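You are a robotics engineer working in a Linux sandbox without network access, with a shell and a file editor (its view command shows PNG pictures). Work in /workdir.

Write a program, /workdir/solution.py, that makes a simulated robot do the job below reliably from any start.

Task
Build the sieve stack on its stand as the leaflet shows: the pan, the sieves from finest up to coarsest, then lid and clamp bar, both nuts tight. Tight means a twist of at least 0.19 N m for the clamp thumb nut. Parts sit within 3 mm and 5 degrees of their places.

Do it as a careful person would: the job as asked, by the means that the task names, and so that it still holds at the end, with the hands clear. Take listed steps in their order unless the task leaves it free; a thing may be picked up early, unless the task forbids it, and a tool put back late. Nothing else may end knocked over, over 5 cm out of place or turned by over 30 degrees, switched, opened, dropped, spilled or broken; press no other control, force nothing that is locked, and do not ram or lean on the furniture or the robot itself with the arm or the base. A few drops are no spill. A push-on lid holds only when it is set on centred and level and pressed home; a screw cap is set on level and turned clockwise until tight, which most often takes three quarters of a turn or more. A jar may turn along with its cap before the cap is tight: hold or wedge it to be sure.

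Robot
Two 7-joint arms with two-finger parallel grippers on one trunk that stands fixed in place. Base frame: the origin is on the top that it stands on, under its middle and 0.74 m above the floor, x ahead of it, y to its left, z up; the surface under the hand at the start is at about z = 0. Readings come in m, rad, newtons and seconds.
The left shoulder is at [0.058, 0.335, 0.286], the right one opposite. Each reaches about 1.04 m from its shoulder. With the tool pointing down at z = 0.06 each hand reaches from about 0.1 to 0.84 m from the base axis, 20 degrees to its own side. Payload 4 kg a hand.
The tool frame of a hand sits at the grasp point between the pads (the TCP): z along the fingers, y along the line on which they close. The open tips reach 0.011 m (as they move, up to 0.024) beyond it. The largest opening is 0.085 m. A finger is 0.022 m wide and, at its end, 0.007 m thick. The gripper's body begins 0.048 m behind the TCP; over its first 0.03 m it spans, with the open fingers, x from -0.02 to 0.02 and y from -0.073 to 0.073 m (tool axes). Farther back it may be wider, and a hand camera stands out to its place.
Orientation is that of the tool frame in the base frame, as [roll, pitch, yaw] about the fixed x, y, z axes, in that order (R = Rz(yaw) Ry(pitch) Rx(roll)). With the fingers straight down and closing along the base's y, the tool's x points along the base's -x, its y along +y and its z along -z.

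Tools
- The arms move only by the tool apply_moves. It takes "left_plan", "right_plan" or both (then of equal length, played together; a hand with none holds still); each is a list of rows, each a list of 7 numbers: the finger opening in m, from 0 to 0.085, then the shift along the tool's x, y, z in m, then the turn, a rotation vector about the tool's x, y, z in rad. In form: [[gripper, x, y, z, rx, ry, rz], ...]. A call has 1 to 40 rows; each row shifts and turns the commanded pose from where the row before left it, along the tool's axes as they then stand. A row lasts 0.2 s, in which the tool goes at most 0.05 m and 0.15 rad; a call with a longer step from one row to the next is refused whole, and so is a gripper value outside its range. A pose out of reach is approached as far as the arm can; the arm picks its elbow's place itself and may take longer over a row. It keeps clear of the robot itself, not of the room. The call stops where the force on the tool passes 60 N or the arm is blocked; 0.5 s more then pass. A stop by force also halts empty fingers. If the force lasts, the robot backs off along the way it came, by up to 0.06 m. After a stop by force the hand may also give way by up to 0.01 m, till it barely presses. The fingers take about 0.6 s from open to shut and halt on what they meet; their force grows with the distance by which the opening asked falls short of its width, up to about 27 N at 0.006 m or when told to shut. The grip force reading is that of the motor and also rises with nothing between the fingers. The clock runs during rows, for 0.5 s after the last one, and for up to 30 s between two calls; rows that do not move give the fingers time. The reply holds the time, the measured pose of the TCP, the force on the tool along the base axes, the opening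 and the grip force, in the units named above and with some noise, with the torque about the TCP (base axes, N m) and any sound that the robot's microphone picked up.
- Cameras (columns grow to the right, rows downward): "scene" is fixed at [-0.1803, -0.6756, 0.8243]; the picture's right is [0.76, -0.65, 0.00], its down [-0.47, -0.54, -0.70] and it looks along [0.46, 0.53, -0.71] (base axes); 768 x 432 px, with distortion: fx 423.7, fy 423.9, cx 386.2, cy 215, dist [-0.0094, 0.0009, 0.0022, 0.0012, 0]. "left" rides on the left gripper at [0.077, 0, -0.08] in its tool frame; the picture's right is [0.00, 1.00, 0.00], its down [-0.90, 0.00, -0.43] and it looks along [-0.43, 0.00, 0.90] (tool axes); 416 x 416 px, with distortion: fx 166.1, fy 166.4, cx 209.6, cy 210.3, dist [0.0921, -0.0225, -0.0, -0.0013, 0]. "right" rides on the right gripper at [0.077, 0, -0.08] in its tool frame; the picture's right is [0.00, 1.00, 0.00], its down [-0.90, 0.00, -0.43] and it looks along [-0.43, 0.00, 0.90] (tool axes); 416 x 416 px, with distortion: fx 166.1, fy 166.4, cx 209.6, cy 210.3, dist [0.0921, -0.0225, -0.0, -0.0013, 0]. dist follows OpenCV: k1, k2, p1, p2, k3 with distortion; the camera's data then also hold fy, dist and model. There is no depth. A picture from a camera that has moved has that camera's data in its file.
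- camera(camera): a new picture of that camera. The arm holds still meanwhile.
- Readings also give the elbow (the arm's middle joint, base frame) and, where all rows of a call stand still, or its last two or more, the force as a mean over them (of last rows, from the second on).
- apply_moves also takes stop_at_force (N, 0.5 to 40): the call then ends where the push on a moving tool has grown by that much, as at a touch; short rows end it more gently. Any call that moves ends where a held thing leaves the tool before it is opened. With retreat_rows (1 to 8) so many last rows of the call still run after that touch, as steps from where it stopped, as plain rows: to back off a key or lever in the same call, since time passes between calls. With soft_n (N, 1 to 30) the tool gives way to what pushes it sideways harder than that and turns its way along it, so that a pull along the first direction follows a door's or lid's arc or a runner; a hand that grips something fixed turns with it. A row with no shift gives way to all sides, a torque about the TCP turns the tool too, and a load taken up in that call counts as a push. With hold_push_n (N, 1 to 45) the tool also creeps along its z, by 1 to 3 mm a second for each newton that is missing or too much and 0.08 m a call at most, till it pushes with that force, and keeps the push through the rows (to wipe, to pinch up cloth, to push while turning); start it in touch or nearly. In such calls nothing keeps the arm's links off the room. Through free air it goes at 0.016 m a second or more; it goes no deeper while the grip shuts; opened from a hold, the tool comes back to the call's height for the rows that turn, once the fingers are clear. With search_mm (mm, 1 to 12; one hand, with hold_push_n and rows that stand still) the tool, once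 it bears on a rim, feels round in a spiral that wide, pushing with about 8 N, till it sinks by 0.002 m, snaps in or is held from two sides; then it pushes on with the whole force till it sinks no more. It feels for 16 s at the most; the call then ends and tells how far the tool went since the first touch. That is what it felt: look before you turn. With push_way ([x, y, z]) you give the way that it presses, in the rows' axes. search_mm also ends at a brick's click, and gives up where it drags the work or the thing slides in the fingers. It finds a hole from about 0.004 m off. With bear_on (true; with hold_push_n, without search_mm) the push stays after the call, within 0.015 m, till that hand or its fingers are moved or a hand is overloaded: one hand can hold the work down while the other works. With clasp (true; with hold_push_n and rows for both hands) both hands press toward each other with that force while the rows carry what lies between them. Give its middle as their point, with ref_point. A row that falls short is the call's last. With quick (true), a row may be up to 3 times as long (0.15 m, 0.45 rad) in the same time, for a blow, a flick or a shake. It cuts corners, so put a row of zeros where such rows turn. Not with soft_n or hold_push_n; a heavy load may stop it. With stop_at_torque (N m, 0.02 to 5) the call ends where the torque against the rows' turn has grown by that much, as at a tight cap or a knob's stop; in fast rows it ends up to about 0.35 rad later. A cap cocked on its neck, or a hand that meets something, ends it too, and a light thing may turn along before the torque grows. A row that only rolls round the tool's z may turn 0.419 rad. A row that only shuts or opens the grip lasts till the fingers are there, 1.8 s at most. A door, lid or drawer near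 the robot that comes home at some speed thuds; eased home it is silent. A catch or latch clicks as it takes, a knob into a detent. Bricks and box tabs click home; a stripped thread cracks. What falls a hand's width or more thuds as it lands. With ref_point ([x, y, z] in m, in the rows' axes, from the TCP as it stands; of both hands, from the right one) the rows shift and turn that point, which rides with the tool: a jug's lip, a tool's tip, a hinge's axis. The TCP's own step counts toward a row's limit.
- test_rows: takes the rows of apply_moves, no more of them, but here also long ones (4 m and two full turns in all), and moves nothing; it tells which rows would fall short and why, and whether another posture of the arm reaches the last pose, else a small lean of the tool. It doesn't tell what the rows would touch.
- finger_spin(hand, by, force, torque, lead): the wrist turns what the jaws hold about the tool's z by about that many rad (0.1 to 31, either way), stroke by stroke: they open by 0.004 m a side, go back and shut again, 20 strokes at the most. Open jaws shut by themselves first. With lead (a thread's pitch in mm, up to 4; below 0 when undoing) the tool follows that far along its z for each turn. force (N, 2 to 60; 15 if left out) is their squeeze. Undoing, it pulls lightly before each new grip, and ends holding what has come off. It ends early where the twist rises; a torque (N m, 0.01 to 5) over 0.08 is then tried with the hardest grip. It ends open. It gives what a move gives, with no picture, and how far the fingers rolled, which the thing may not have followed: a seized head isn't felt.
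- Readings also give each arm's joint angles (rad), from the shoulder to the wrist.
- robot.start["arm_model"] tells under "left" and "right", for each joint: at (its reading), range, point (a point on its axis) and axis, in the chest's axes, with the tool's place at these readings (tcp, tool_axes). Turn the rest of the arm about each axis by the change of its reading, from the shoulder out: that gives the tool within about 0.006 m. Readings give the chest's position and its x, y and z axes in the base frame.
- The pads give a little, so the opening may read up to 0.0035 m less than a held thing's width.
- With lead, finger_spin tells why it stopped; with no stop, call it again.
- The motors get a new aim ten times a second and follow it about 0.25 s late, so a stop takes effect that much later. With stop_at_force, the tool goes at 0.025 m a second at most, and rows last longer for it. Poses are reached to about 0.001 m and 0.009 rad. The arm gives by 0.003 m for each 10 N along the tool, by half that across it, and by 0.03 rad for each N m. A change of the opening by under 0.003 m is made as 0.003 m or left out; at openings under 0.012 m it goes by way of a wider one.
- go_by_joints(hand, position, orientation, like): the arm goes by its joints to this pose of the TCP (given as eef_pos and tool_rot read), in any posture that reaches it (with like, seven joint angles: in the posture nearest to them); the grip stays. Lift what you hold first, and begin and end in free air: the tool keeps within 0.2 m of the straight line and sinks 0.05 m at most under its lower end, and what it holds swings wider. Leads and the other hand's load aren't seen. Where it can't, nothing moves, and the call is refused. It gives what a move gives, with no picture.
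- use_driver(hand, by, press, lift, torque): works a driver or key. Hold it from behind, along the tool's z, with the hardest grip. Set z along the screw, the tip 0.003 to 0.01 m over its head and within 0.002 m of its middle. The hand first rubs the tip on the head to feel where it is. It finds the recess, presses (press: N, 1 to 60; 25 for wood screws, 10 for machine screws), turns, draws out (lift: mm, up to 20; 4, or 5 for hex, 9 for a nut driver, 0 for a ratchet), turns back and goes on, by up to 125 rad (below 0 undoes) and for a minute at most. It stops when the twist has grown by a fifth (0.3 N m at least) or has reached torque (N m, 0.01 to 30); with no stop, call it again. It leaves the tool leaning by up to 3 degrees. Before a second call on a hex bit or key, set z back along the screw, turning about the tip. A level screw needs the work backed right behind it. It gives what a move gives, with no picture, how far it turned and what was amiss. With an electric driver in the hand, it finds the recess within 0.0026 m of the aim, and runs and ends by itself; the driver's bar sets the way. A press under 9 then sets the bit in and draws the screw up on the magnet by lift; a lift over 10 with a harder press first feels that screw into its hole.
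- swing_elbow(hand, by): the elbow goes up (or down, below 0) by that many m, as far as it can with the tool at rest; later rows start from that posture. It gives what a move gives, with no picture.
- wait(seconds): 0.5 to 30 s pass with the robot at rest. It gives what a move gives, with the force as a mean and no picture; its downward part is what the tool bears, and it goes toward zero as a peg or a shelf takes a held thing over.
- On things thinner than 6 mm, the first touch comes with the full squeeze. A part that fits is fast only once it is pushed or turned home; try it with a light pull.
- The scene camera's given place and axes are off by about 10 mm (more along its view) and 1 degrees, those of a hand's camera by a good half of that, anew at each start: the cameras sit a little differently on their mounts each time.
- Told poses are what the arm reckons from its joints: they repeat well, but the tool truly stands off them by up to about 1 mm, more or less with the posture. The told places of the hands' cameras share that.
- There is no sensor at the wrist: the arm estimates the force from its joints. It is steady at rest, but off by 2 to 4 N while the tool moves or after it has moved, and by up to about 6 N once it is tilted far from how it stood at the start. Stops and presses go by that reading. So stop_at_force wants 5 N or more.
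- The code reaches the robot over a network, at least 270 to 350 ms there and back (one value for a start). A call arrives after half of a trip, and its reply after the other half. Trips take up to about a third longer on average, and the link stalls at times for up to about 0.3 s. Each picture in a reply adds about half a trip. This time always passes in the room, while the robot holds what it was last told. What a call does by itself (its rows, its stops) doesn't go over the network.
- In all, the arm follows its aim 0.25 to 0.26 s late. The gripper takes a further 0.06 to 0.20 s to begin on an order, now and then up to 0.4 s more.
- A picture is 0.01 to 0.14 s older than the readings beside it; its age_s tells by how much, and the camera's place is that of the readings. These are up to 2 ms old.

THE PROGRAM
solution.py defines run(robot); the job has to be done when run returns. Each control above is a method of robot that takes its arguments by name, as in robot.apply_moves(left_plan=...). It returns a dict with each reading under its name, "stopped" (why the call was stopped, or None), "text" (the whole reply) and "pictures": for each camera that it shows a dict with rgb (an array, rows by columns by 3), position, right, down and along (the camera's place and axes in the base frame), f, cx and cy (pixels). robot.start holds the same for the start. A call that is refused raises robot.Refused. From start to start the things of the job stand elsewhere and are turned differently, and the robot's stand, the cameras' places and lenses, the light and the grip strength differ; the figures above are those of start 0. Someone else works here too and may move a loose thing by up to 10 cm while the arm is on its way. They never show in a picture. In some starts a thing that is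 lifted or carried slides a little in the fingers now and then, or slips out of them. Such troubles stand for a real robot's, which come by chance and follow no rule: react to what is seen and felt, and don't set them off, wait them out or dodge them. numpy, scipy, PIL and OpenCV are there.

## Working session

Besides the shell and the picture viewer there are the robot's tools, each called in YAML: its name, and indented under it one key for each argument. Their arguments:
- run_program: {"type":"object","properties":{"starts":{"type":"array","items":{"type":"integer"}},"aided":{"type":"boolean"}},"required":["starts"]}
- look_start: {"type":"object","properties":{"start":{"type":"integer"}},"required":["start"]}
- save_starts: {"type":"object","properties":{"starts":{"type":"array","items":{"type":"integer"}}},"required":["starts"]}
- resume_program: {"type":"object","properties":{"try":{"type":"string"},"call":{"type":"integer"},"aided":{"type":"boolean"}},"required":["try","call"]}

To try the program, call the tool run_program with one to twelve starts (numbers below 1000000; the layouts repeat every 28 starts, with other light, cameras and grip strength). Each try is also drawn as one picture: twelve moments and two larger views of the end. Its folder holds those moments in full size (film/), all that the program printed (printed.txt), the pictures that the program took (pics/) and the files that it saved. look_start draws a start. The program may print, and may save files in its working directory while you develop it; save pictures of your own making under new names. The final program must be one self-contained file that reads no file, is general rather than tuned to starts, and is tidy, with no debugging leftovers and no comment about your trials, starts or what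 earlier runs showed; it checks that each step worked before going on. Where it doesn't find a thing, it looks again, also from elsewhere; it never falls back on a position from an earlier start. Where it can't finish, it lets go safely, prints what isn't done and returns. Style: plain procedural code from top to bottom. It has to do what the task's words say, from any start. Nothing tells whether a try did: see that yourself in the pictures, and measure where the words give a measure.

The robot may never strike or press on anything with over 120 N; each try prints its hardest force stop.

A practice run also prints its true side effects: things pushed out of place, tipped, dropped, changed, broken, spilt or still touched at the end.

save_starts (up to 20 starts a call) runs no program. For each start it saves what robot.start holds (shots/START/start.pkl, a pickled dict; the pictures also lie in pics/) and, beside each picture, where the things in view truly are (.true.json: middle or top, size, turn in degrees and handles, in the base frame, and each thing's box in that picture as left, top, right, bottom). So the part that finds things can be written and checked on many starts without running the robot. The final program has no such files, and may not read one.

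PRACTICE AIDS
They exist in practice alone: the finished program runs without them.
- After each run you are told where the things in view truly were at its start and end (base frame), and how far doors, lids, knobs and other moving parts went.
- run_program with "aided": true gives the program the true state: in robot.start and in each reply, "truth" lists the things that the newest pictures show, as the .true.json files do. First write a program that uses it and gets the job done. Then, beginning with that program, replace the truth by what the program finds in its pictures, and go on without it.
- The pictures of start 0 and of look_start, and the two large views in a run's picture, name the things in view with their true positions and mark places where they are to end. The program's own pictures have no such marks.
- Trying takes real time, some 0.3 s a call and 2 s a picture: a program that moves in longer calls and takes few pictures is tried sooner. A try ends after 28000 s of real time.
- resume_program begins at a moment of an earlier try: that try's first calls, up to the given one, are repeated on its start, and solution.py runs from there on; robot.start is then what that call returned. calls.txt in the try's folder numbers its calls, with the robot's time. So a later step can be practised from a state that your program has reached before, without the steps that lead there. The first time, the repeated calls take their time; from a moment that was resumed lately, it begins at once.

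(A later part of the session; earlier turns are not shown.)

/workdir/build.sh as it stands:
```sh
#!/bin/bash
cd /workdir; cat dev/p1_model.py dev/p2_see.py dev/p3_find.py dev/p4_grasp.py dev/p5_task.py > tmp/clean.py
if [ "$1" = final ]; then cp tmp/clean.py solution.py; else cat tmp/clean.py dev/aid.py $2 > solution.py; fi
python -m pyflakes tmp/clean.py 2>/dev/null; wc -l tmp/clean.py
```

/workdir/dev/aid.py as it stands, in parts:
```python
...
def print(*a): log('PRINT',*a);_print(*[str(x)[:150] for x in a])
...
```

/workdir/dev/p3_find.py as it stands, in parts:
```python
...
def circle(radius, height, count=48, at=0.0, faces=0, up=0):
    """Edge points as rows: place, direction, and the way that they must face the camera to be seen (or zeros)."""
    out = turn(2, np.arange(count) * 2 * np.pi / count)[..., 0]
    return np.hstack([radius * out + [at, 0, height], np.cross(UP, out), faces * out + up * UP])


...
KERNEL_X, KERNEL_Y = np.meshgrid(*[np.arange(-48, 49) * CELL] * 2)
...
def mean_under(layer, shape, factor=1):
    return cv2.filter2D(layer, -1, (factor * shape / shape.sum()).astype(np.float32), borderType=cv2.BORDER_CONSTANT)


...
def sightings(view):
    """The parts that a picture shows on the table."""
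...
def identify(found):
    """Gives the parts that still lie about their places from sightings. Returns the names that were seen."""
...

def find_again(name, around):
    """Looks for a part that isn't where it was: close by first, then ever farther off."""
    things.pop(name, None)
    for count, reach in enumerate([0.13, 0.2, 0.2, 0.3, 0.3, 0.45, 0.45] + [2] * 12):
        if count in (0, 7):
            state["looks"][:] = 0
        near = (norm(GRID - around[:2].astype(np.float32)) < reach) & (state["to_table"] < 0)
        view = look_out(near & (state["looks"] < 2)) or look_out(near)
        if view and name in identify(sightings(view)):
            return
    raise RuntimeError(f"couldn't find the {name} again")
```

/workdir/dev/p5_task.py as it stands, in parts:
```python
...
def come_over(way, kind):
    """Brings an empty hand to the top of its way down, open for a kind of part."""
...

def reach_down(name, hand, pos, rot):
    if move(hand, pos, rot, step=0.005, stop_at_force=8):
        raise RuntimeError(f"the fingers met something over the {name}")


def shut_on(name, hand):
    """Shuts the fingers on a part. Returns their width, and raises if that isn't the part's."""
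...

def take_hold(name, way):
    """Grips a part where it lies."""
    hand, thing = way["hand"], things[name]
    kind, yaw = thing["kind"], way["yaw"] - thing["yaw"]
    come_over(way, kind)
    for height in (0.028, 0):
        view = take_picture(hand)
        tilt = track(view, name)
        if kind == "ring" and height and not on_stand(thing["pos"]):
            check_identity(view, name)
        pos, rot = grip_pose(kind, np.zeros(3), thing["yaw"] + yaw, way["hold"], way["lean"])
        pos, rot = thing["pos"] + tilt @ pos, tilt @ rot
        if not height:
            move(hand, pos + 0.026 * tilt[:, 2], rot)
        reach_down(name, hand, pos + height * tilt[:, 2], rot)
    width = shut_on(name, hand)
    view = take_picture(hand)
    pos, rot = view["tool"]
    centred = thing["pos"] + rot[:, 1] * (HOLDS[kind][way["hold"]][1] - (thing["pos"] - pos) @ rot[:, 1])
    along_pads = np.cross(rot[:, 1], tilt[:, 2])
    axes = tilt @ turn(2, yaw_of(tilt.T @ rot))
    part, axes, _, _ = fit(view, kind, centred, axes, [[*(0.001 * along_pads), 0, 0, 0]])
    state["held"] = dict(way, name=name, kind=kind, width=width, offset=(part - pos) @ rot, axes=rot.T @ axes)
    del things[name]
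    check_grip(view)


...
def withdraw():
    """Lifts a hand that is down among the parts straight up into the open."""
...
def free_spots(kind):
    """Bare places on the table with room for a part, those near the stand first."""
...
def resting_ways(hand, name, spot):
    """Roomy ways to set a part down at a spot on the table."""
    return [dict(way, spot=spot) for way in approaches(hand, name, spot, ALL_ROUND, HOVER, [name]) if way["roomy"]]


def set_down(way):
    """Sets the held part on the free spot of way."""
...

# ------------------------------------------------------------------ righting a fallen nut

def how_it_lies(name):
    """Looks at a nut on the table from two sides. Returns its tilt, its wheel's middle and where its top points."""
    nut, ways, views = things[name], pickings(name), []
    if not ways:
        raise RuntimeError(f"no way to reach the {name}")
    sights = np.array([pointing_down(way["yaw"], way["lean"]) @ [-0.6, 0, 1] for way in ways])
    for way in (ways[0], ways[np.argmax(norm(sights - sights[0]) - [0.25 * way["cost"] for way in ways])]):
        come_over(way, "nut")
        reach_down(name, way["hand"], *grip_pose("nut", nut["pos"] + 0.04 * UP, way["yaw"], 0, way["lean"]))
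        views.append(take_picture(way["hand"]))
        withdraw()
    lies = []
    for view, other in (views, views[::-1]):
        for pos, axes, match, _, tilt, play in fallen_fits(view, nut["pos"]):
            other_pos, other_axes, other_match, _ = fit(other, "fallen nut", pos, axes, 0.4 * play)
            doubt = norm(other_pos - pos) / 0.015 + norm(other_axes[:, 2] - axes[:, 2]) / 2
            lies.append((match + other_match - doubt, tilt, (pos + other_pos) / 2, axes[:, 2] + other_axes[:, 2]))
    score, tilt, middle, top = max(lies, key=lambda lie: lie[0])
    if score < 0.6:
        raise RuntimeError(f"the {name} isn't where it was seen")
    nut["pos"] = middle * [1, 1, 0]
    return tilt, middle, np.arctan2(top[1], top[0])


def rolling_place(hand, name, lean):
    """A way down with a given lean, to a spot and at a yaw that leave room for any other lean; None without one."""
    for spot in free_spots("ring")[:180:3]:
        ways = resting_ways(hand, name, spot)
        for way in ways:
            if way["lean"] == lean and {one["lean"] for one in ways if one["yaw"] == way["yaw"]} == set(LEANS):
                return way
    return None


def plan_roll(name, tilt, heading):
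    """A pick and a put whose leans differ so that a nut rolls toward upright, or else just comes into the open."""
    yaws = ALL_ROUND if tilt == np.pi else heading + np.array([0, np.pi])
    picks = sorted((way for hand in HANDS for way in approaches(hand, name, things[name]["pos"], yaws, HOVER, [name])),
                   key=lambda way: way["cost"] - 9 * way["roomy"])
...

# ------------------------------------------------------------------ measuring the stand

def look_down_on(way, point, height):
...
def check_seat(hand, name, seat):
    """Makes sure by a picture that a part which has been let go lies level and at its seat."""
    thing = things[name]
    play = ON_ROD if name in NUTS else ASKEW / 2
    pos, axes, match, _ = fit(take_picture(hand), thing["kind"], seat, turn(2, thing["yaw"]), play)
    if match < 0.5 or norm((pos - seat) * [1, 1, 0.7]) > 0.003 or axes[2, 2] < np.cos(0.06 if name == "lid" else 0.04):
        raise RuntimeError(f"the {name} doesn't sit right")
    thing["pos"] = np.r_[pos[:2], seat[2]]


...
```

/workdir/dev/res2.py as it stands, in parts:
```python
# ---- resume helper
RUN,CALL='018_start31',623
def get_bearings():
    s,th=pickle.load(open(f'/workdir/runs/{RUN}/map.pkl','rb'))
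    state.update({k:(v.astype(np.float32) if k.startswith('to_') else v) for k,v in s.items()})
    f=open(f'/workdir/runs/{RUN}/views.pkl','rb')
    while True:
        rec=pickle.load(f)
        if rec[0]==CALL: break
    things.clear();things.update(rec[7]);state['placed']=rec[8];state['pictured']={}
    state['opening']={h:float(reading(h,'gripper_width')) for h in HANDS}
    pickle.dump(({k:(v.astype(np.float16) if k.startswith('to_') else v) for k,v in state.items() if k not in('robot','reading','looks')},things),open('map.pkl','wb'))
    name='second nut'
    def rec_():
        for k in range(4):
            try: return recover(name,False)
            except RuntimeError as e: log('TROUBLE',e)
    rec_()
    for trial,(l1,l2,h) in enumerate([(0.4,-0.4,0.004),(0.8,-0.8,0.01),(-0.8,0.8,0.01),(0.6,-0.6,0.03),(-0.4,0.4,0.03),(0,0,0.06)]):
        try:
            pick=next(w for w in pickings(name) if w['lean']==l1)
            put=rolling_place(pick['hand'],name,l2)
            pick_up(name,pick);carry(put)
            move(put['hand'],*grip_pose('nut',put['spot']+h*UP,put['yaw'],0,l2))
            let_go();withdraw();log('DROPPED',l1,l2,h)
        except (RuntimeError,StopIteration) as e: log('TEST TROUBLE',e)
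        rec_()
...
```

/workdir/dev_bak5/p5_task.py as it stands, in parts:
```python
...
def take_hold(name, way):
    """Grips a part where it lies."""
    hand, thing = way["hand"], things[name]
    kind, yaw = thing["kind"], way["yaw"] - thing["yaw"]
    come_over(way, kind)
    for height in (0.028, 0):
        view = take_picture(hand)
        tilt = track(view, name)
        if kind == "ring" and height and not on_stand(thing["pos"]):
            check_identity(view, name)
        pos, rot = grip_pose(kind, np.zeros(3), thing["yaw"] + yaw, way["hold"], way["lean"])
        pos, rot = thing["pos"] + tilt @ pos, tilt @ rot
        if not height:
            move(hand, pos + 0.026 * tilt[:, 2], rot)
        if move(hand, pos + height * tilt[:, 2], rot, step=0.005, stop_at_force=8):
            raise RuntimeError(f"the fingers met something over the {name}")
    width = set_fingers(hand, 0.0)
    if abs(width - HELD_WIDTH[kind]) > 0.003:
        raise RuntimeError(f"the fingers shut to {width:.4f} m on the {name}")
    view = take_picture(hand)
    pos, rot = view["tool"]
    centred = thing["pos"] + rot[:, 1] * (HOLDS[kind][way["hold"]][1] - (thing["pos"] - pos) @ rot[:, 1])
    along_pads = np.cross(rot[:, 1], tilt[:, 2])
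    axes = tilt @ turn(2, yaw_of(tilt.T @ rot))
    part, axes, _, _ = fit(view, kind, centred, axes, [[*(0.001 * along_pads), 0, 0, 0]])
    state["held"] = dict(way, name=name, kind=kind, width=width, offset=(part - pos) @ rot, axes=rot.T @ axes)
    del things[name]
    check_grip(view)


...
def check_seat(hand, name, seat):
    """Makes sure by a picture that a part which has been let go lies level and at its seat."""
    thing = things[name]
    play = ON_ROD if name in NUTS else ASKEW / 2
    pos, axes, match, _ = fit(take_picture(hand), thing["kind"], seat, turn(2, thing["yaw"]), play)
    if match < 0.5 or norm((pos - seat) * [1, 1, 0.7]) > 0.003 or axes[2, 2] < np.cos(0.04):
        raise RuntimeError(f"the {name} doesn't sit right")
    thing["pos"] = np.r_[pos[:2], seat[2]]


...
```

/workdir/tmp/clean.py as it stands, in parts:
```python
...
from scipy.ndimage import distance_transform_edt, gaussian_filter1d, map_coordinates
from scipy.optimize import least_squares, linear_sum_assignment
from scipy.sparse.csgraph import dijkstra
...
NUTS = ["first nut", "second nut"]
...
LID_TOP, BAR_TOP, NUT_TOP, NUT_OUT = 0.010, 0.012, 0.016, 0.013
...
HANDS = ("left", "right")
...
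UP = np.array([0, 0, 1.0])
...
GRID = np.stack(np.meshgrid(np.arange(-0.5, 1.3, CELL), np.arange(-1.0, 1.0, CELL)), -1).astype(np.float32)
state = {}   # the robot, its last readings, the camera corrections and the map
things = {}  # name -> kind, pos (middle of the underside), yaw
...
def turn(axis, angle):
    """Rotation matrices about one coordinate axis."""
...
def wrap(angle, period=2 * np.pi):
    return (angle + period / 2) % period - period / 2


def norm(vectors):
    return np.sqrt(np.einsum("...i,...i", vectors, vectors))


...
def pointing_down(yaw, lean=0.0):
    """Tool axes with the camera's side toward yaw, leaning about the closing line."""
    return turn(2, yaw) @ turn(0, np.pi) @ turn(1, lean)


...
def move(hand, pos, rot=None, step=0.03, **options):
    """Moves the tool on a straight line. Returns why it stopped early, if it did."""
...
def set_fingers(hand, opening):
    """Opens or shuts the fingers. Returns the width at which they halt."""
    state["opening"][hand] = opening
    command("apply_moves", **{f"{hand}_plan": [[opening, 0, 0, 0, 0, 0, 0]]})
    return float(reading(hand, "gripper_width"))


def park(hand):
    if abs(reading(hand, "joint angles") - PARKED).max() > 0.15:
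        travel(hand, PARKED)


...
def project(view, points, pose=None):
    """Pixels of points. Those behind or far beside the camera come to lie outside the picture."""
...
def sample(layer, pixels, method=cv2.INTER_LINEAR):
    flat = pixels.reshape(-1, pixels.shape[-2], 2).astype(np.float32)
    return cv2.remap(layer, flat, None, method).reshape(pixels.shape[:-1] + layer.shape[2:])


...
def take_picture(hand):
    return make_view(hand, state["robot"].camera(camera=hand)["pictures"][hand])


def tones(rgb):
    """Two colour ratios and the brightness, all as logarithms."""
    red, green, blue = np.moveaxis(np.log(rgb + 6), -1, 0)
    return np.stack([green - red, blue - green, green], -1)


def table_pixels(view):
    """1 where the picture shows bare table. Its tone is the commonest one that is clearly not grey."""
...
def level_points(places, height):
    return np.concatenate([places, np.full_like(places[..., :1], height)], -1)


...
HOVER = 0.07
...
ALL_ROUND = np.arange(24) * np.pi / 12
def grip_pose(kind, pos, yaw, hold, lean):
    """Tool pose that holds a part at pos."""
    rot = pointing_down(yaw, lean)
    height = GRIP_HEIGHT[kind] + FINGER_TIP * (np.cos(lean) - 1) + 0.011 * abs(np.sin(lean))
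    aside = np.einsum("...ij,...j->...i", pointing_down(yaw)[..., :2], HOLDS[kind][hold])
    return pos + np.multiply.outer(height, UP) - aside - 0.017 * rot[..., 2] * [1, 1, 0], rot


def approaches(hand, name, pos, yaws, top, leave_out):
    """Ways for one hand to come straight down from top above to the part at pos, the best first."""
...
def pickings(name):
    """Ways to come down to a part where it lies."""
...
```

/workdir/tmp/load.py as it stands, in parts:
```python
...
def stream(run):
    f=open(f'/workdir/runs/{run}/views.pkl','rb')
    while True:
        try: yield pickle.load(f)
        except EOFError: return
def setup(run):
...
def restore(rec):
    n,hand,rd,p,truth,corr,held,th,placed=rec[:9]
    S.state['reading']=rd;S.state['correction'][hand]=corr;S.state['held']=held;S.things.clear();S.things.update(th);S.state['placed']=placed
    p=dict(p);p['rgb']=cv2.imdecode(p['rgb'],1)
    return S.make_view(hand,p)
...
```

```bash
cd /workdir; cp dev_bak5/p3_find.py dev/p3_find.py; cp dev_bak5/p5_task.py dev/p5_task.py; python - <<'E'
p='dev/p1_model.py';s=open(p).read()
s=s.replace("from scipy.optimize import least_squares, linear_sum_assignment","from scipy.optimize import least_squares, linear_sum_assignment, minimize")
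open(p,'w').write(s)
p='dev/p3_find.py';s=open(p).read()
s=s.replace('''def find_again(name, around):
    """Looks for a part that isn't where it was: close by first, then ever farther off."""
    things.pop(name, None)
''','''def brass_pixels(view, scale=1):
    """1 where the picture, enlarged by scale, has the colour of the nuts."""
    tone = tones(cv2.resize(view["rgb"], None, fx=scale, fy=scale)) - state["table_tone"][view["hand"]]
    return (tone[..., 0] + tone[..., 1] < -0.35).astype(np.uint8)


def spot_nut(view, name):
    """Notes a lost nut, however it lies, at a brass patch with bare table round it. Returns whether one shows."""
    points, radius = level_points(GRID, 0.012), np.hypot(KERNEL_X, KERNEL_Y)
    pixels = project(view, points)
    brass = mean_under(sample(brass_pixels(view) * view["open"], pixels), radius < 0.008)
    around = mean_under(sample(table_pixels(view), pixels), abs(radius - 0.024) < 0.004)
    score = brass * around * (brass > 0.6) * (state["to_table"] < 0) * (norm(points - view["place"]) < 0.7)
    for other in set(NUTS) & set(things):
        middle = things[other]["pos"] + 0.008 * UP
        score *= norm(pixels - project(view, middle)) > 0.022 * view["lens"][0, 0] / norm(middle - view["place"])
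    if score.max() > 0.45:
        things[name] = dict(kind="nut", pos=np.r_[GRID.reshape(-1, 2)[score.argmax()], 0.0], yaw=0.0)
    return name in things


def find_again(name, around):
    """Looks for a part that isn't where it was: close by first, then ever farther off."""
    things.pop(name, None)
    for hand in HANDS:
        park(hand)
''')
s=s.replace("        if view and name in identify(sightings(view)):","        if view and (spot_nut(view, name) if name in NUTS else name in identify(sightings(view))):")
open(p,'w').write(s)

p='dev/p5_task.py';s=open(p).read()
s=s.replace('''# ------------------------------------------------------------------ measuring the stand
''','''# ------------------------------------------------------------------ righting a fallen nut

# The rims of a nut's wheel and collar about the wheel's middle, and how high that is at each tilt of rest.
NUT_RIMS = np.vstack([circle(NUT_OUT, 0.005, 24), circle(NUT_OUT, -0.0045, 24), circle(0.007, -0.0105, 12)])[:, :3]
NUT_RESTS = {0.0: 0.0105, 0.87: 0.0125, np.pi / 2: 0.013, np.pi: 0.0055}


def nut_outline(view, place):
    """The convex outline (px) of the brass patch nearest to a place on the table."""
    patches = cv2.findContours(brass_pixels(view, 3), cv2.RETR_EXTERNAL, cv2.CHAIN_APPROX_SIMPLE)[0]
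    outlines = [cv2.convexHull(one).astype(np.float32) / 3 - 1 / 3 for one in patches if cv2.contourArea(one) > 900]
    if not outlines:
        raise RuntimeError("the nut isn't where it was seen")
    return min(outlines, key=lambda outline: norm(outline.mean((0, 1)) - project(view, place + 0.01 * UP)))


def outline_misfit(lie, tilt, views, outlines):
    """The share of area that outlines don't have in common with those of a nut at lie (x, y, heading)."""
    rims, misfits = [*lie[:2], NUT_RESTS[tilt]] + NUT_RIMS @ (turn(2, lie[2]) @ turn(1, tilt)).T, []
    for view, outline in zip(views, outlines):
        own = cv2.convexHull(project(view, rims).astype(np.float32))
        common = cv2.intersectConvexConvex(own, outline)[0]
        misfits.append(1 - common / (cv2.contourArea(own) + cv2.contourArea(outline) - common))
    return np.mean(misfits)


def fit_lie(views, place):
    """The misfit, tilt and lie of the nut near place that agree best with its outlines in several pictures."""
    outlines, fits = [nut_outline(view, place) for view in views], []
    for tilt in NUT_RESTS:
        for heading in ALL_ROUND[::4] if 0 < tilt < np.pi else [0]:
            simplex = np.r_[place[:2], heading] + np.vstack([np.zeros(3), np.diag([0.006, 0.006, 0.4])])
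            result = minimize(outline_misfit, simplex[0], (tilt, views, outlines), "Nelder-Mead",
                              options=dict(initial_simplex=simplex, maxfev=120))
            fits.append((result.fun, tilt, result.x))
    return min(fits, key=lambda result: result[0])


def how_it_lies(name):
    """Looks at a nut on the table from two sides and notes its place. Returns its tilt and where its top points."""
    nut, ways, views = things[name], pickings(name), []
    if not ways:
        raise RuntimeError(f"no way to reach the {name}")
    sights = np.array([pointing_down(way["yaw"], way["lean"]) @ [-0.6, 0, 1] for way in ways])
    for way in (ways[0], ways[np.argmax(norm(sights - sights[0]) - [0.25 * way["cost"] for way in ways])]):
        come_over(way, "nut")
        reach_down(name, way["hand"], *grip_pose("nut", nut["pos"] + 0.04 * UP, way["yaw"], 0, way["lean"]))
        views.append(take_picture(way["hand"]))
        withdraw()
    misfit, tilt, lie = fit_lie(views, nut["pos"])
    if misfit > 0.35:
        raise RuntimeError(f"the {name} isn't where it was seen")
    nut["pos"] = np.r_[lie[:2], 0]
    return tilt, lie[2]


def leans_from(way, heading):
    """Whether a hand comes in aslant from the side to which heading points."""
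    return np.sign(way["lean"]) * np.cos(way["yaw"] - heading) < -0.99


def plan_roll(name, tilt, heading):
    """A pick and a put whose leans differ so that a nut rolls toward upright, or else only comes into the open.

    The put leaves the nut so that there is room to roll it on."""
    pos, upside_down = things[name]["pos"], tilt == np.pi
    picks = sorted((way for hand in HANDS for way in approaches(hand, name, pos, heading + ALL_ROUND, HOVER, [name])),
                   key=lambda way: way["cost"] + 3 * abs(np.sin(2 * (way["yaw"] - heading))) - 9 * way["roomy"])
    rolls = [(pick, -pick["lean"]) for pick in picks
             if abs(pick["lean"]) == (0.4 if tilt < 1 else 0.8) and (upside_down or leans_from(pick, heading))]
    for pick, lean in rolls[:2] + [(pick, pick["lean"]) for pick in picks[:2]]:
        twist = np.pi * (pick["lean"] > 0) if upside_down else heading - pick["yaw"]
        for spot in free_spots("ring")[:180:3]:
            ways = resting_ways(pick["hand"], name, spot)
            onward = [way for way in ways if abs(way["lean"]) == 0.8]
            for put in ways:
                if put["lean"] == lean and any(leans_from(way, put["yaw"] + twist) for way in onward):
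                    return pick, put
    raise RuntimeError(f"no way to take the fallen {name}")


def set_upright(name):
    """Sees to it that a nut on the table stands on its collar, rolling it by a quarter turn at a time."""
    for _ in range(6):
        tilt, heading = how_it_lies(name)
        if tilt == 0:
            return
        pick, put = plan_roll(name, tilt, heading)
        hand, place = pick["hand"], things[name]["pos"]
        pos, rot = grip_pose("nut", place - 0.002 * UP, pick["yaw"], 0, pick["lean"])
        come_over(pick, "nut")
        take_picture(hand)
        move(hand, pos + 0.03 * UP, rot)
        reach_down(name, hand, pos, rot)
        width, axes = set_fingers(hand, 0.0), pointing_down(0, put["lean"]).T
        if width < 0.012:
            raise RuntimeError(f"the fingers missed the {name}")
        state["held"] = dict(put, name=name, kind="nut", width=width, axes=axes,
                             offset=(place + NUT_RESTS[tilt] * UP - pos) @ rot - 0.012 * axes[:, 2])
        del things[name]
        withdraw()
        set_down(put)
    raise RuntimeError(f"the {name} doesn't come upright")


# ------------------------------------------------------------------ measuring the stand
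''')
s=s.replace('''        if move(hand, pos + height * tilt[:, 2], rot, step=0.005, stop_at_force=8):
            raise RuntimeError(f"the fingers met something over the {name}")
''','''        reach_down(name, hand, pos + height * tilt[:, 2], rot)
''')
s=s.replace('''def take_hold(name, way):''','''def reach_down(name, hand, pos, rot):
    if move(hand, pos, rot, step=0.005, stop_at_force=8):
        raise RuntimeError(f"the fingers met something over the {name}")


def take_hold(name, way):''')
s=s.replace('''        find_again(name, around)


def stack_up''','''        find_again(name, around)
        if name in NUTS:
            set_upright(name)


def stack_up''')
s=s.replace("axes[2, 2] < np.cos(0.04):","axes[2, 2] < np.cos(0.06 if name == \"lid\" else 0.04):")
open(p,'w').write(s)
E
./build.sh dev dev/res2.py; awk 'length>120' tmp/clean.py; cd tmp; cat > d4.py <<'E'
from load import *
import time
run=sys.argv[1];setup(run);prev=None
for rec in stream(run):
    pos=np.array(rec[2][rec[1]+'_eef_pos']);n='second nut'
    T=[t for t in rec[4] or [] if 'nut' in t['name'] and t['centre'][2]<.03]
    if n not in rec[7] and not rec[6] and pos[2]>.25:
        v=restore(rec);ok=S.spot_nut(v,n);print(rec[0],'spot',ok and S.things[n]['pos'][:2],[t['centre'][:2] for t in T])
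    if not rec[6] and n in rec[7] and .06<pos[2]<.075:
        v=restore(rec)
        if prev is not None and rec[0]-prev[0]<12:
            t0=time.time();m,tilt,lie=S.fit_lie([prev[1],v],S.things[n]['pos'])
            c=np.r_[lie[:2],0]-.0025*(S.turn(2,lie[2])@S.turn(1,tilt))[:,2]
            print(rec[0],f"misfit {m:.3f} tilt {tilt:.2f} head {S.wrap(lie[2]):.2f}",c[:2],[(t['centre'][:2],t['tilt']) for t in T],f"{time.time()-t0:.1f}s");prev=None
        else: prev=(rec[0],v)
E
python d4.py 020_start31
```

```text
1719 tmp/clean.py
2 spot [0.22   0.3975] []
14 misfit 0.107 tilt 3.14 head 0.58 [0.2187 0.3991] [] 0.3s
44 misfit 0.122 tilt 1.57 head -0.54 [0.4199 0.2417] [([0.419, 0.242], 90)] 0.3s
59 spot [0.4575 0.0975] [[0.458, 0.1]]
71 misfit 0.079 tilt 1.57 head -0.97 [0.4582 0.0989] [([0.458, 0.1], 90)] 0.3s
83 spot [0.4825 0.1   ] [[0.479, 0.098]]
96 misfit 0.122 tilt 1.57 head -0.76 [0.4793 0.0983] [([0.479, 0.098], 90)] 0.2s
99 spot [0.485  0.1025] [[0.479, 0.098]]
101 spot [0.48 0.1 ] [[0.479, 0.098]]
117 misfit 0.109 tilt 1.57 head -0.73 [0.4793 0.0981] [([0.479, 0.098], 90)] 0.3s
125 spot [0.485  0.0975] [[0.479, 0.098]]
139 misfit 0.116 tilt 1.57 head -0.61 [0.479  0.0979] [([0.479, 0.098], 90)] 0.3s
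142 spot [0.4825 0.1   ] [[0.479, 0.098]]
156 misfit 0.122 tilt 1.57 head -0.75 [0.4792 0.0984] [([0.479, 0.098], 90)] 0.3s
159 spot [0.485  0.0975] [[0.479, 0.098]]
173 misfit 0.122 tilt 1.57 head -0.60 [0.4792 0.0983] [([0.479, 0.098], 90)] 0.3s
176 spot [0.4825 0.105 ] [[0.479, 0.098]]
191 misfit 0.103 tilt 1.57 head -0.71 [0.4799 0.0983] [([0.479, 0.098], 90)] 0.3s
199 spot [0.48   0.1025] [[0.479, 0.098]]
215 misfit 0.116 tilt 1.57 head -0.70 [0.4797 0.0985] [([0.479, 0.098], 90)] 0.2s
218 spot [0.48   0.1025] [[0.479, 0.098]]
236 misfit 0.104 tilt 1.57 head -0.70 [0.4797 0.0984] [([0.479, 0.098], 90)] 0.2s
239 spot False [[0.479, 0.098]]
241 spot [0.48 0.1 ] [[0.479, 0.098]]
258 misfit 0.104 tilt 1.57 head -0.70 [0.4797 0.0985] [([0.479, 0.098], 90)] 0.2s
261 spot [0.485 0.1  ] [[0.479, 0.098]]
274 misfit 0.109 tilt 1.57 head -0.66 [0.4794 0.0987] [([0.479, 0.098], 90)] 0.2s
283 spot [0.4825 0.1025] [[0.479, 0.098]]
296 misfit 0.084 tilt 1.57 head -0.72 [0.4791 0.0988] [([0.479, 0.098], 90)] 0.2s
300 spot [0.4825 0.1025] [[0.479, 0.098]]
318 misfit 0.102 tilt 1.57 head -0.71 [0.4796 0.0983] [([0.479, 0.098], 90)] 0.2s
321 spot [0.4775 0.1   ] [[0.479, 0.098]]
337 misfit 0.108 tilt 1.57 head -0.71 [0.4801 0.0985] [([0.479, 0.098], 90)] 0.2s
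341 spot [0.4825 0.1   ] [[0.479, 0.098]]
354 misfit 0.095 tilt 1.57 head -0.73 [0.4791 0.0988] [([0.479, 0.098], 90)] 0.2s
368 spot [0.4825 0.0975] [[0.481, 0.096]]
384 misfit 0.112 tilt 1.57 head -0.53 [0.4823 0.0968] [([0.481, 0.096], 90)] 0.2s
387 spot [0.4825 0.0975] [[0.481, 0.096]]
401 misfit 0.128 tilt 1.57 head -0.56 [0.4819 0.0967] [([0.481, 0.096], 90)] 0.2s
405 spot [0.485 0.1  ] [[0.481, 0.096]]
417 misfit 0.110 tilt 1.57 head -0.58 [0.4817 0.0969] [([0.481, 0.096], 90)] 0.2s
421 spot [0.485  0.1025] [[0.481, 0.096]]
423 spot [0.48   0.0975] [[0.481, 0.096]]
440 misfit 0.114 tilt 1.57 head -0.52 [0.4823 0.0966] [([0.481, 0.096], 90)] 0.2s
449 spot [0.4825 0.1   ] [[0.481, 0.096]]
462 misfit 0.102 tilt 1.57 head -0.52 [0.482  0.0966] [([0.481, 0.096], 90)] 0.2s
466 spot [0.48  0.095] [[0.481, 0.096]]
484 misfit 0.102 tilt 1.57 head -0.54 [0.4822 0.0966] [([0.481, 0.096], 90)] 0.3s
487 spot [0.48 0.1 ] [[0.481, 0.096]]
502 misfit 0.097 tilt 1.57 head -0.54 [0.4821 0.0966] [([0.481, 0.096], 90)] 0.3s
505 spot [0.4825 0.0975] [[0.481, 0.096]]
517 misfit 0.095 tilt 1.57 head -0.56 [0.4815 0.0971] [([0.481, 0.096], 90)] 0.3s
529 spot [0.4825 0.1   ] [[0.481, 0.096]]
540 misfit 0.105 tilt 1.57 head -0.58 [0.4816 0.0969] [([0.481, 0.096], 90)] 0.3s
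543 spot [0.4825 0.1   ] [[0.481, 0.096]]
559 misfit 0.101 tilt 1.57 head -0.53 [0.4822 0.0966] [([0.481, 0.096], 90)] 0.3s
562 spot [0.485 0.1  ] [[0.481, 0.096]]
575 misfit 0.095 tilt 1.57 head -0.57 [0.4815 0.0971] [([0.481, 0.096], 90)] 0.3s
578 spot [0.485  0.0975] [[0.481, 0.096]]
593 misfit 0.116 tilt 1.57 head -0.51 [0.4818 0.0965] [([0.481, 0.096], 90)] 0.3s
606 spot [0.485 0.1  ] [[0.481, 0.096]]
618 misfit 0.113 tilt 1.57 head -0.57 [0.4817 0.0967] [([0.481, 0.096], 90)] 0.2s
621 spot [0.4825 0.0975] [[0.481, 0.096]]
633 misfit 0.081 tilt 1.57 head -0.56 [0.4815 0.0971] [([0.481, 0.096], 90)] 0.2s
636 spot [0.4825 0.1   ] [[0.481, 0.096]]
651 misfit 0.103 tilt 1.57 head -0.52 [0.482  0.0968] [([0.481, 0.096], 90)] 0.2s
655 spot [0.48  0.095] [[0.481, 0.096]]
657 spot False [[0.481, 0.096]]
659 spot False [[0.481, 0.096]]
661 spot [0.4875 0.095 ] [[0.481, 0.096]]
664 spot [0.485  0.0975] [[0.481, 0.096]]
680 misfit 0.117 tilt 1.57 head -0.51 [0.4817 0.0968] [([0.481, 0.096], 90)] 0.2s
683 spot [0.48  0.095] [[0.481, 0.096]]
686 spot [0.485 0.1  ] [[0.481, 0.096]]
700 misfit 0.091 tilt 1.57 head -0.56 [0.4817 0.0967] [([0.481, 0.096], 90)] 0.2s
704 spot False [[0.481, 0.096]]
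706 spot [0.485  0.1025] [[0.481, 0.096]]
708 spot [0.485  0.0975] [[0.481, 0.096]]
720 misfit 0.102 tilt 1.57 head -0.57 [0.4816 0.0966] [([0.481, 0.096], 90)] 0.3s
724 spot [0.485 0.1  ] [[0.481, 0.096]]
737 misfit 0.094 tilt 1.57 head -0.55 [0.4813 0.097 ] [([0.481, 0.096], 90)] 0.2s
740 spot False [[0.481, 0.096]]
757 misfit 1.000 tilt 0.00 head 0.00 [0.3666 0.1581] [([0.481, 0.096], 90)] 0.2s
760 spot [0.485 0.1  ] [[0.481, 0.096]]
776 misfit 0.089 tilt 1.57 head -0.55 [0.4816 0.0972] [([0.481, 0.096], 90)] 0.2s
```

```bash
cd /workdir/tmp; cat > d5.py <<'E'
from load import *
import glob,os
ims=[]
for run in sorted(os.path.basename(p) for p in glob.glob('/workdir/runs/01[678]_*')):
    try: setup(run)
    except Exception as e: print(run,e);continue
    out=[];sp=[]
    try:
      for rec in stream(run):
        if rec[6] or len(rec[8])<11: continue
        pos=np.array(rec[2][rec[1]+'_eef_pos'])
        for n in S.NUTS:
            if n in rec[7] and rec[7][n]['pos'][2]<.01 and S.norm((rec[7][n]['pos']-pos)[:2])<.025 and .045<pos[2]<.12:
                v=restore(rec);p=S.things[n]['pos']
                try: o=[S.nut_outline(v,p)]
                except RuntimeError: out.append(9);continue
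                r=S.minimize(S.outline_misfit,np.r_[p[:2],0],(0.0,[v],o),'Nelder-Mead',options=dict(initial_simplex=np.r_[p[:2],0]+np.vstack([np.zeros(3),np.diag([.003,.003,.3])]),maxfev=80))
                out.append(round(r.fun,2))
                if r.fun>.16 and len(ims)<24 and run!='018_start31':
                    x,y=S.project(v,p+[0,0,.01]).astype(int);im=cv2.resize(v['rgb'][y-28:y+28,x-28:x+28,::-1].astype(np.uint8),None,fx=5,fy=5)
                    if im.shape==(280,280,3): cv2.polylines(im,[((o[0]-[x-28,y-28]+.5)*5).astype(np.int32)],True,(0,0,255));cv2.putText(im,run,(5,20),0,.6,(0,0,255),2);ims.append(im)
    except Exception as e: print('err',e)
    print(run,out[:8],S.state['table_tone']['left'])
if ims:
    while len(ims)%6: ims.append(ims[0]*0)
    cv2.imwrite('o.png',np.vstack([np.hstack(ims[i:i+6]) for i in range(0,len(ims),6)]))
E
python d5.py | sed 's/np.float64//g'
```

```text
016_start0 [(0.03), (0.04), (0.03), (0.06)] [ 0.152  -0.0536  5.1708]
016_start11 [] [ 0.2347 -0.0527  4.9653]
016_start13 [] [0.2376 0.0037 5.0693]
016_start18 [(0.06), (0.04), (0.05), (0.04)] [0.3071 0.0781 4.9874]
016_start22 [(0.04), (0.04), (0.03), (0.04)] [0.2518 0.0451 5.0695]
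016_start26 [(0.07), (0.05), (0.05), (0.05)] [ 0.1855 -0.078   5.125 ]
016_start7 [(0.08), (0.06), (0.04), (0.03)] [0.2819 0.0453 5.0989]
016_start9 [(0.03), (0.03), (0.03), (0.04), (0.03), (0.02)] [ 0.2499 -0.0013  4.7749]
017_start10 [(0.04), (0.03), (0.05), (0.05)] [ 0.2475 -0.0018  5.1346]
017_start11 [(0.05), (0.04), (0.04), (0.04)] [ 0.2347 -0.0527  4.9653]
017_start13 [(0.04), (0.03), (0.05), (0.04), (0.04), (0.04)] [0.2376 0.0037 5.0693]
017_start15 [(0.03), (0.04), (0.03), (0.03)] [ 0.2038 -0.0704  5.145 ]
017_start16 [(0.05), (0.03), (0.05), (0.04)] [ 0.2597 -0.0295  4.9937]
017_start24 [(0.05), (0.05), (0.03), (0.03)] [ 0.1987 -0.0426  5.1398]
017_start25 [(0.04), (0.03), (0.04), (0.04)] [0.2682 0.0171 5.1456]
017_start27 [(0.37), (0.03), (0.49), (0.03)] [ 0.1938 -0.0198  5.1402]
018_start30 [(0.04), (0.02), (0.04), (0.04)] [ 0.1679 -0.0724  5.2868]
018_start31 [(0.08), (0.07), (0.04), (0.04), (0.04), (0.05), (0.15), (0.07)] [0.2833 0.0263 5.0761]
018_start32 [(0.04), (0.04), (0.03), (0.03)] [0.288  0.0521 5.1091]
018_start34 [(0.04), (0.05), (0.05), (0.06), (0.07), (0.06)] [ 0.2328 -0.0259  5.0246]
018_start36 [(0.03), (0.04), (0.04), (0.03)] [0.3429 0.0904 5.1223]
018_start40 [(0.03), (0.03), (0.03), (0.03)] [ 0.2239 -0.0652  4.9295]
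018_start42 [(0.06), (0.03), (0.06), (0.04)] [0.2365 0.0041 5.1784]
018_start45 [(0.03), (0.02), (0.04), (0.05)] [ 0.2221 -0.0038  5.0711]
```

View /workdir/tmp/o.png

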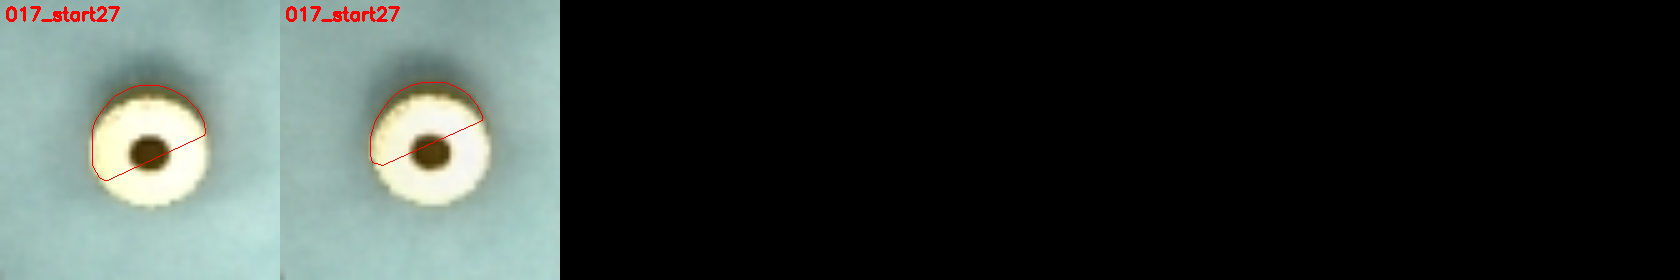

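```bash
cd /workdir; python - <<'E'
p='dev/p3_find.py';s=open(p).read()
s=s.replace('''    """1 where the picture, enlarged by scale, has the colour of the nuts."""
    tone = tones(cv2.resize(view["rgb"], None, fx=scale, fy=scale)) - state["table_tone"][view["hand"]]
    return (tone[..., 0] + tone[..., 1] < -0.35).astype(np.uint8)
''','''    """1 where the picture, enlarged by scale, has the colour of the nuts or of glare on them."""
    rgb = cv2.resize(view["rgb"], None, fx=scale, fy=scale)
    tone = tones(rgb) - state["table_tone"][view["hand"]]
    glare = (rgb[..., 0] > 225) & (rgb[..., 0] > rgb[..., 2] - 8)
    return ((tone[..., 0] + tone[..., 1] < -0.35) | glare).astype(np.uint8)
''')
open(p,'w').write(s)
E
./build.sh dev dev/res2.py; cd tmp; python d5.py | sed 's/np.float64//g' | cut -c1-80; python d4.py 020_start31 | awk '{print $2,$5}' | sort | uniq -c | sort -rn | head
```

```text
1721 tmp/clean.py
016_start0 [(0.03), (0.04), (0.03), (0.06)] [ 0.152  -0.0536  5.1708]
016_start11 [] [ 0.2347 -0.0527  4.9653]
016_start13 [] [0.2376 0.0037 5.0693]
016_start18 [(0.06), (0.04), (0.05), (0.04)] [0.3071 0.0781 4.9874]
016_start22 [(0.04), (0.04), (0.03), (0.04)] [0.2518 0.0451 5.0695]
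016_start26 [(0.07), (0.05), (0.05), (0.05)] [ 0.1855 -0.078   5.125 ]
016_start7 [(0.08), (0.06), (0.04), (0.03)] [0.2819 0.0453 5.0989]
016_start9 [(0.03), (0.03), (0.03), (0.04), (0.03), (0.02)] [ 0.2499 -0.0013  4.
017_start10 [(0.04), (0.03), (0.05), (0.05)] [ 0.2475 -0.0018  5.1346]
017_start11 [(0.05), (0.04), (0.04), (0.04)] [ 0.2347 -0.0527  4.9653]
017_start13 [(0.04), (0.03), (0.05), (0.04), (0.04), (0.04)] [0.2376 0.0037 5.06
017_start15 [(0.03), (0.04), (0.03), (0.03)] [ 0.2038 -0.0704  5.145 ]
017_start16 [(0.05), (0.03), (0.05), (0.04)] [ 0.2597 -0.0295  4.9937]
017_start24 [(0.05), (0.05), (0.03), (0.03)] [ 0.1987 -0.0426  5.1398]
017_start25 [(0.04), (0.03), (0.04), (0.04)] [0.2682 0.0171 5.1456]
017_start27 [(0.04), (0.03), (0.03), (0.03)] [ 0.1938 -0.0198  5.1402]
018_start30 [(0.04), (0.02), (0.04), (0.04)] [ 0.1679 -0.0724  5.2868]
018_start31 [(0.08), (0.07), (0.04), (0.04), (0.04), (0.05), (0.09), (0.07)] [0.
018_start32 [(0.04), (0.04), (0.03), (0.03)] [0.288  0.0521 5.1091]
018_start34 [(0.04), (0.05), (0.05), (0.06), (0.07), (0.06)] [ 0.2328 -0.0259  5
018_start36 [(0.03), (0.04), (0.04), (0.03)] [0.3429 0.0904 5.1223]
018_start40 [(0.03), (0.03), (0.03), (0.03)] [ 0.2239 -0.0652  4.9295]
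018_start42 [(0.06), (0.03), (0.06), (0.04)] [0.2365 0.0041 5.1784]
018_start45 [(0.03), (0.02), (0.04), (0.05)] [ 0.2221 -0.0038  5.0711]
     36 misfit 1.57
     20 spot ]
     13 spot [[0.481,
      7 spot [[0.479,
      2 spot 0.096]]
      1 spot []
      1 spot [[0.458,
      1 spot -0.255
      1 spot -0.2025]
      1 spot -0.16
```

resume_program:
  try: "018_start31"
  call: 626
  aided: true

```text
start 31: the program ran to its end; ended at 1277 s after 84 calls; force stops 0; side effects: none; picture: runs/021_start31/film.png
truly, at the start (base frame, m): sieve stand middle [0.396, -0.018, 0.117], turned -93.0 degrees; receiver pan middle [0.422, -0.479, 0.014], turned 162.0 degrees; small test sieve middle [0.189, 0.154, 0.014], turned -121.0 degrees; small test sieve middle [0.381, -0.33, 0.014], turned -84.0 degrees; small test sieve middle [0.174, 0.496, 0.014], turned -66.0 degrees; small test sieve middle [0.153, -0.147, 0.014], turned 93.0 degrees; small test sieve middle [0.351, 0.31, 0.014], turned -93.0 degrees; small test sieve middle [0.185, -0.354, 0.014], turned -2.0 degrees; small test sieve middle [0.365, 0.173, 0.014], turned -89.0 degrees; small test sieve middle [0.39, -0.198, 0.014], turned -90.0 degrees; sieve lid middle [0.355, 0.474, 0.016], turned 80.0 degrees; clamp bar middle [0.269, -0.044, 0.006], turned -98.0 degrees; clamp thumb nut middle [0.169, 0.311, 0.008], turned -66.0 degrees; clamp thumb nut middle [0.113, -0.032, 0.008], turned -135.0 degrees; leaflet middle [0.659, -0.277, 0.133], turned -85.0 degrees
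truly, at the end (base frame, m): sieve stand middle [0.396, -0.018, 0.117], turned -93.0 degrees; receiver pan middle [0.396, -0.018, 0.027], turned -105.0 degrees; small test sieve middle [0.397, -0.017, 0.047], turned -114.0 degrees; small test sieve middle [0.396, -0.018, 0.067], turned -69.0 degrees; small test sieve middle [0.396, -0.017, 0.087], turned -88.0 degrees; small test sieve middle [0.397, -0.017, 0.107], turned 38.0 degrees; small test sieve middle [0.396, -0.018, 0.127], turned -92.0 degrees; small test sieve middle [0.396, -0.017, 0.147], turned -55.0 degrees; small test sieve middle [0.396, -0.018, 0.167], turned -99.0 degrees; small test sieve middle [0.396, -0.018, 0.187], turned -41.0 degrees; sieve lid middle [0.396, -0.018, 0.21], turned 65.0 degrees; clamp bar middle [0.396, -0.018, 0.209], turned -93.0 degrees; clamp thumb nut middle [0.5, 0.2, 0.008], turned -29.0 degrees
Stopped: name 'rolling_place' is not defined. Not done: second nut, tightening the nuts.
```

```bash
cd /workdir; grep -v "grip m\|  touch\|set_upright RAISED" runs/021_start31/log.txt | sed 's/np.float64//g;s/array//g;s/np.True_/T/g' | cut -c1-200 | head -20; cd tmp; python d4.py 020_start31 | grep "spot" | grep -v "\[0.4[78]"
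```

```text
 1095.8 #6 find_again second nut [0.22 0.4  0.  ] cpu 0.3
 1136.8 #24 how_it_lies second nut (3.141592653589793, (0.23268003562329345)) true [] cpu 0.5
 1136.8 #24 plan_roll [('left', (0.23), (-0.8), None, T), ('left', (4.19), (0.8), ([0.22, 0.12, 0.  ]), T)] cpu 0.9
 1160.2 #35 lower False at [0.2198 0.1197 0.03  ] - aim [-0.2 -0.3 -0. ] F [ 3.7  0.1 -2.6] cpu 0.0
 1163.3 #36 lower True at [0.2194 0.1198 0.0042] - aim [-0.6 -0.2 12.2] F [ 1.4 -1.2 -0.6] cpu 0.0
 1196.9 #52 how_it_lies second nut (1.5707963267948966, (4.080807813860423)) true [([0.22, 0.122, 0.013], 90), ([0.4, 0.07, 0.23], 0)] cpu 0.5
 1196.9 #52 plan_roll [('left', (4.08), (-0.8), None, np.False_), ('left', (2.36), (0.8), ([0.5, 0.2, 0. ]), T)] cpu 1.2
 1236.5 #67 lower False at [0.4989 0.1996 0.0291] - aim [-1.1 -0.4 -0.9] F [ 1.3 -0.2  1.4] cpu 0.0
 1240.0 #68 lower True at [0.4999 0.2002 0.0006] - aim [-0.1  0.2  8.6] F [0.7 0.  1.5] cpu 0.0
 1269.3 #82 how_it_lies second nut (0.0, (0.09360453714632022)) true [([0.5, 0.2, 0.008], 0), ([0.4, 0.07, 0.23], 0)] cpu 0.5
 1269.3 #82 set_upright  cpu 4.0
 1269.3 #82 PRINT Stopped: name 'rolling_place' is not defined. Not done: second nut, tightening the nuts.
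2 spot [0.22   0.3975] []
59 spot [0.4575 0.0975] [[0.458, 0.1]]
```

```bash
cd /workdir/tmp; python d4.py 020_start31 | grep "spot" | grep -v "spot \[0.4[78]"
```

```text
2 spot [0.22   0.3975] []
59 spot [0.4575 0.0975] [[0.458, 0.1]]
239 spot [ 0.4325 -0.16  ] [[0.479, 0.098]]
657 spot [ 0.3375 -0.255 ] [[0.481, 0.096]]
659 spot [ 0.3875 -0.2025] [[0.481, 0.096]]
704 spot False [[0.481, 0.096]]
740 spot False [[0.481, 0.096]]
```

```bash
cd /workdir/tmp; python - <<'E'
from load import *
run='020_start31';setup(run);ims=[]
for rec in stream(run):
    if rec[0] in (239,657,659,740):
        v=restore(rec);ok=S.spot_nut(v,'second nut');im=v['rgb'][...,::-1].astype(np.uint8).copy()
        if ok: cv2.circle(im,tuple(S.project(v,S.things['second nut']['pos']+[0,0,.012]).astype(int).tolist()),10,(0,0,255),1)
        ims.append(im)
cv2.imwrite('o.png',np.hstack(ims))
E
```

```text
(no output)
```

View /workdir/tmp/o.png

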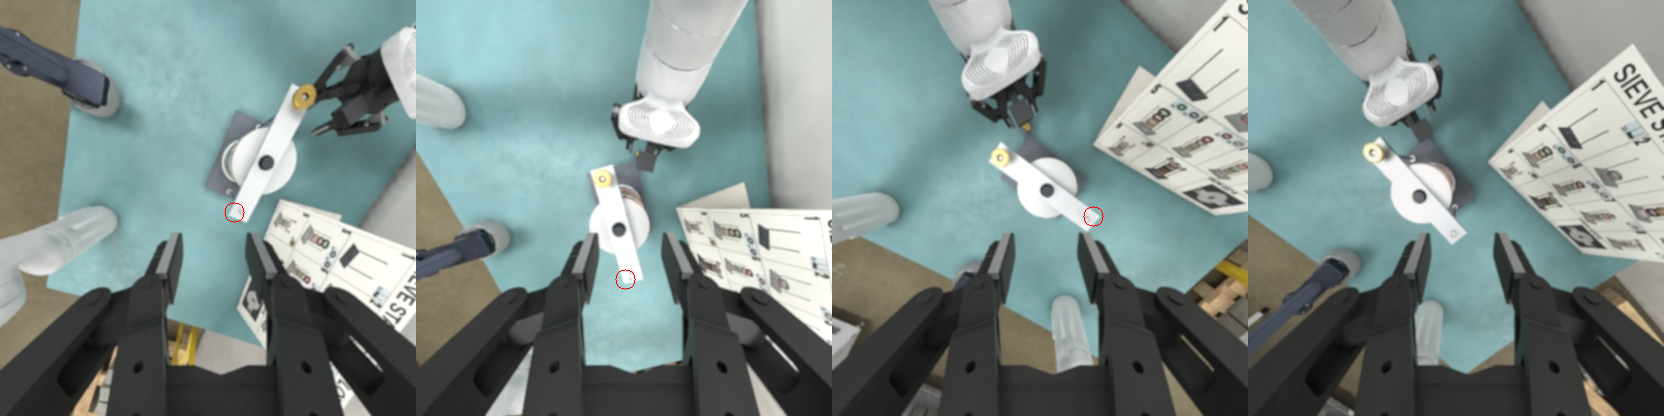

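```bash
cd /workdir; python - <<'E'
p='dev/p3_find.py';s=open(p).read()
s=s.replace('''    brass = mean_under(sample(brass_pixels(view) * view["open"], pixels), radius < 0.008)
    around = mean_under(sample(table_pixels(view), pixels), abs(radius - 0.024) < 0.004)
    score = brass * around * (brass > 0.6) * (state["to_table"] < 0) * (norm(points - view["place"]) < 0.7)
''','''    brass = sample(brass_pixels(view) * view["open"], pixels)
    within = mean_under(brass, radius < 0.008)
    around = mean_under(sample(table_pixels(view), pixels) - 2 * brass, abs(radius - 0.025) < 0.004)
    score = within * around * (within > 0.6) * (state["to_table"] < 0) * (norm(points - view["place"]) < 0.7)
''')
open(p,'w').write(s)
p='dev/res2.py';s=open(p).read()
s=s.replace("put=rolling_place(pick['hand'],name,l2)","put=next(w for sp in free_spots('ring')[40+7*trial:200:5] for w in resting_ways(pick['hand'],name,sp) if w['lean']==l2)")
open(p,'w').write(s)
E
./build.sh dev dev/res2.py; cd tmp; python d4.py 020_start31 | grep "spot" | grep -v "spot \[0.4[78]"
```

```text
1722 tmp/clean.py
2 spot [0.2175 0.3975] []
59 spot [0.4575 0.0975] [[0.458, 0.1]]
239 spot False [[0.479, 0.098]]
657 spot False [[0.481, 0.096]]
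659 spot False [[0.481, 0.096]]
704 spot False [[0.481, 0.096]]
706 spot False [[0.481, 0.096]]
740 spot False [[0.481, 0.096]]
```

resume_program:
  try: "018_start31"
  call: 626
  aided: true

```text
start 31: the program ran to its end; ended at 2489 s after 665 calls; force stops 0; side effects: none; picture: runs/022_start31/film.png
truly, at the start (base frame, m): sieve stand middle [0.396, -0.018, 0.117], turned -93.0 degrees; receiver pan middle [0.422, -0.479, 0.014], turned 162.0 degrees; small test sieve middle [0.189, 0.154, 0.014], turned -121.0 degrees; small test sieve middle [0.381, -0.33, 0.014], turned -84.0 degrees; small test sieve middle [0.174, 0.496, 0.014], turned -66.0 degrees; small test sieve middle [0.153, -0.147, 0.014], turned 93.0 degrees; small test sieve middle [0.351, 0.31, 0.014], turned -93.0 degrees; small test sieve middle [0.185, -0.354, 0.014], turned -2.0 degrees; small test sieve middle [0.365, 0.173, 0.014], turned -89.0 degrees; small test sieve middle [0.39, -0.198, 0.014], turned -90.0 degrees; sieve lid middle [0.355, 0.474, 0.016], turned 80.0 degrees; clamp bar middle [0.269, -0.044, 0.006], turned -98.0 degrees; clamp thumb nut middle [0.169, 0.311, 0.008], turned -66.0 degrees; clamp thumb nut middle [0.113, -0.032, 0.008], turned -135.0 degrees; leaflet middle [0.659, -0.277, 0.133], turned -85.0 degrees
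truly, at the end (base frame, m): sieve stand middle [0.396, -0.018, 0.117], turned -93.0 degrees; receiver pan middle [0.396, -0.018, 0.027], turned -105.0 degrees; small test sieve middle [0.397, -0.017, 0.047], turned -114.0 degrees; small test sieve middle [0.396, -0.018, 0.067], turned -68.0 degrees; small test sieve middle [0.396, -0.017, 0.087], turned -88.0 degrees; small test sieve middle [0.397, -0.017, 0.107], turned 38.0 degrees; small test sieve middle [0.396, -0.018, 0.127], turned -92.0 degrees; small test sieve middle [0.396, -0.017, 0.147], turned -55.0 degrees; small test sieve middle [0.396, -0.018, 0.167], turned -99.0 degrees; small test sieve middle [0.396, -0.018, 0.187], turned -41.0 degrees; sieve lid middle [0.396, -0.018, 0.21], turned 65.0 degrees; clamp bar middle [0.396, -0.018, 0.209], turned -93.0 degrees; clamp thumb nut middle [0.391, -0.106, 0.23], turned 59.0 degrees
The stack is built and both nuts are tight.
```

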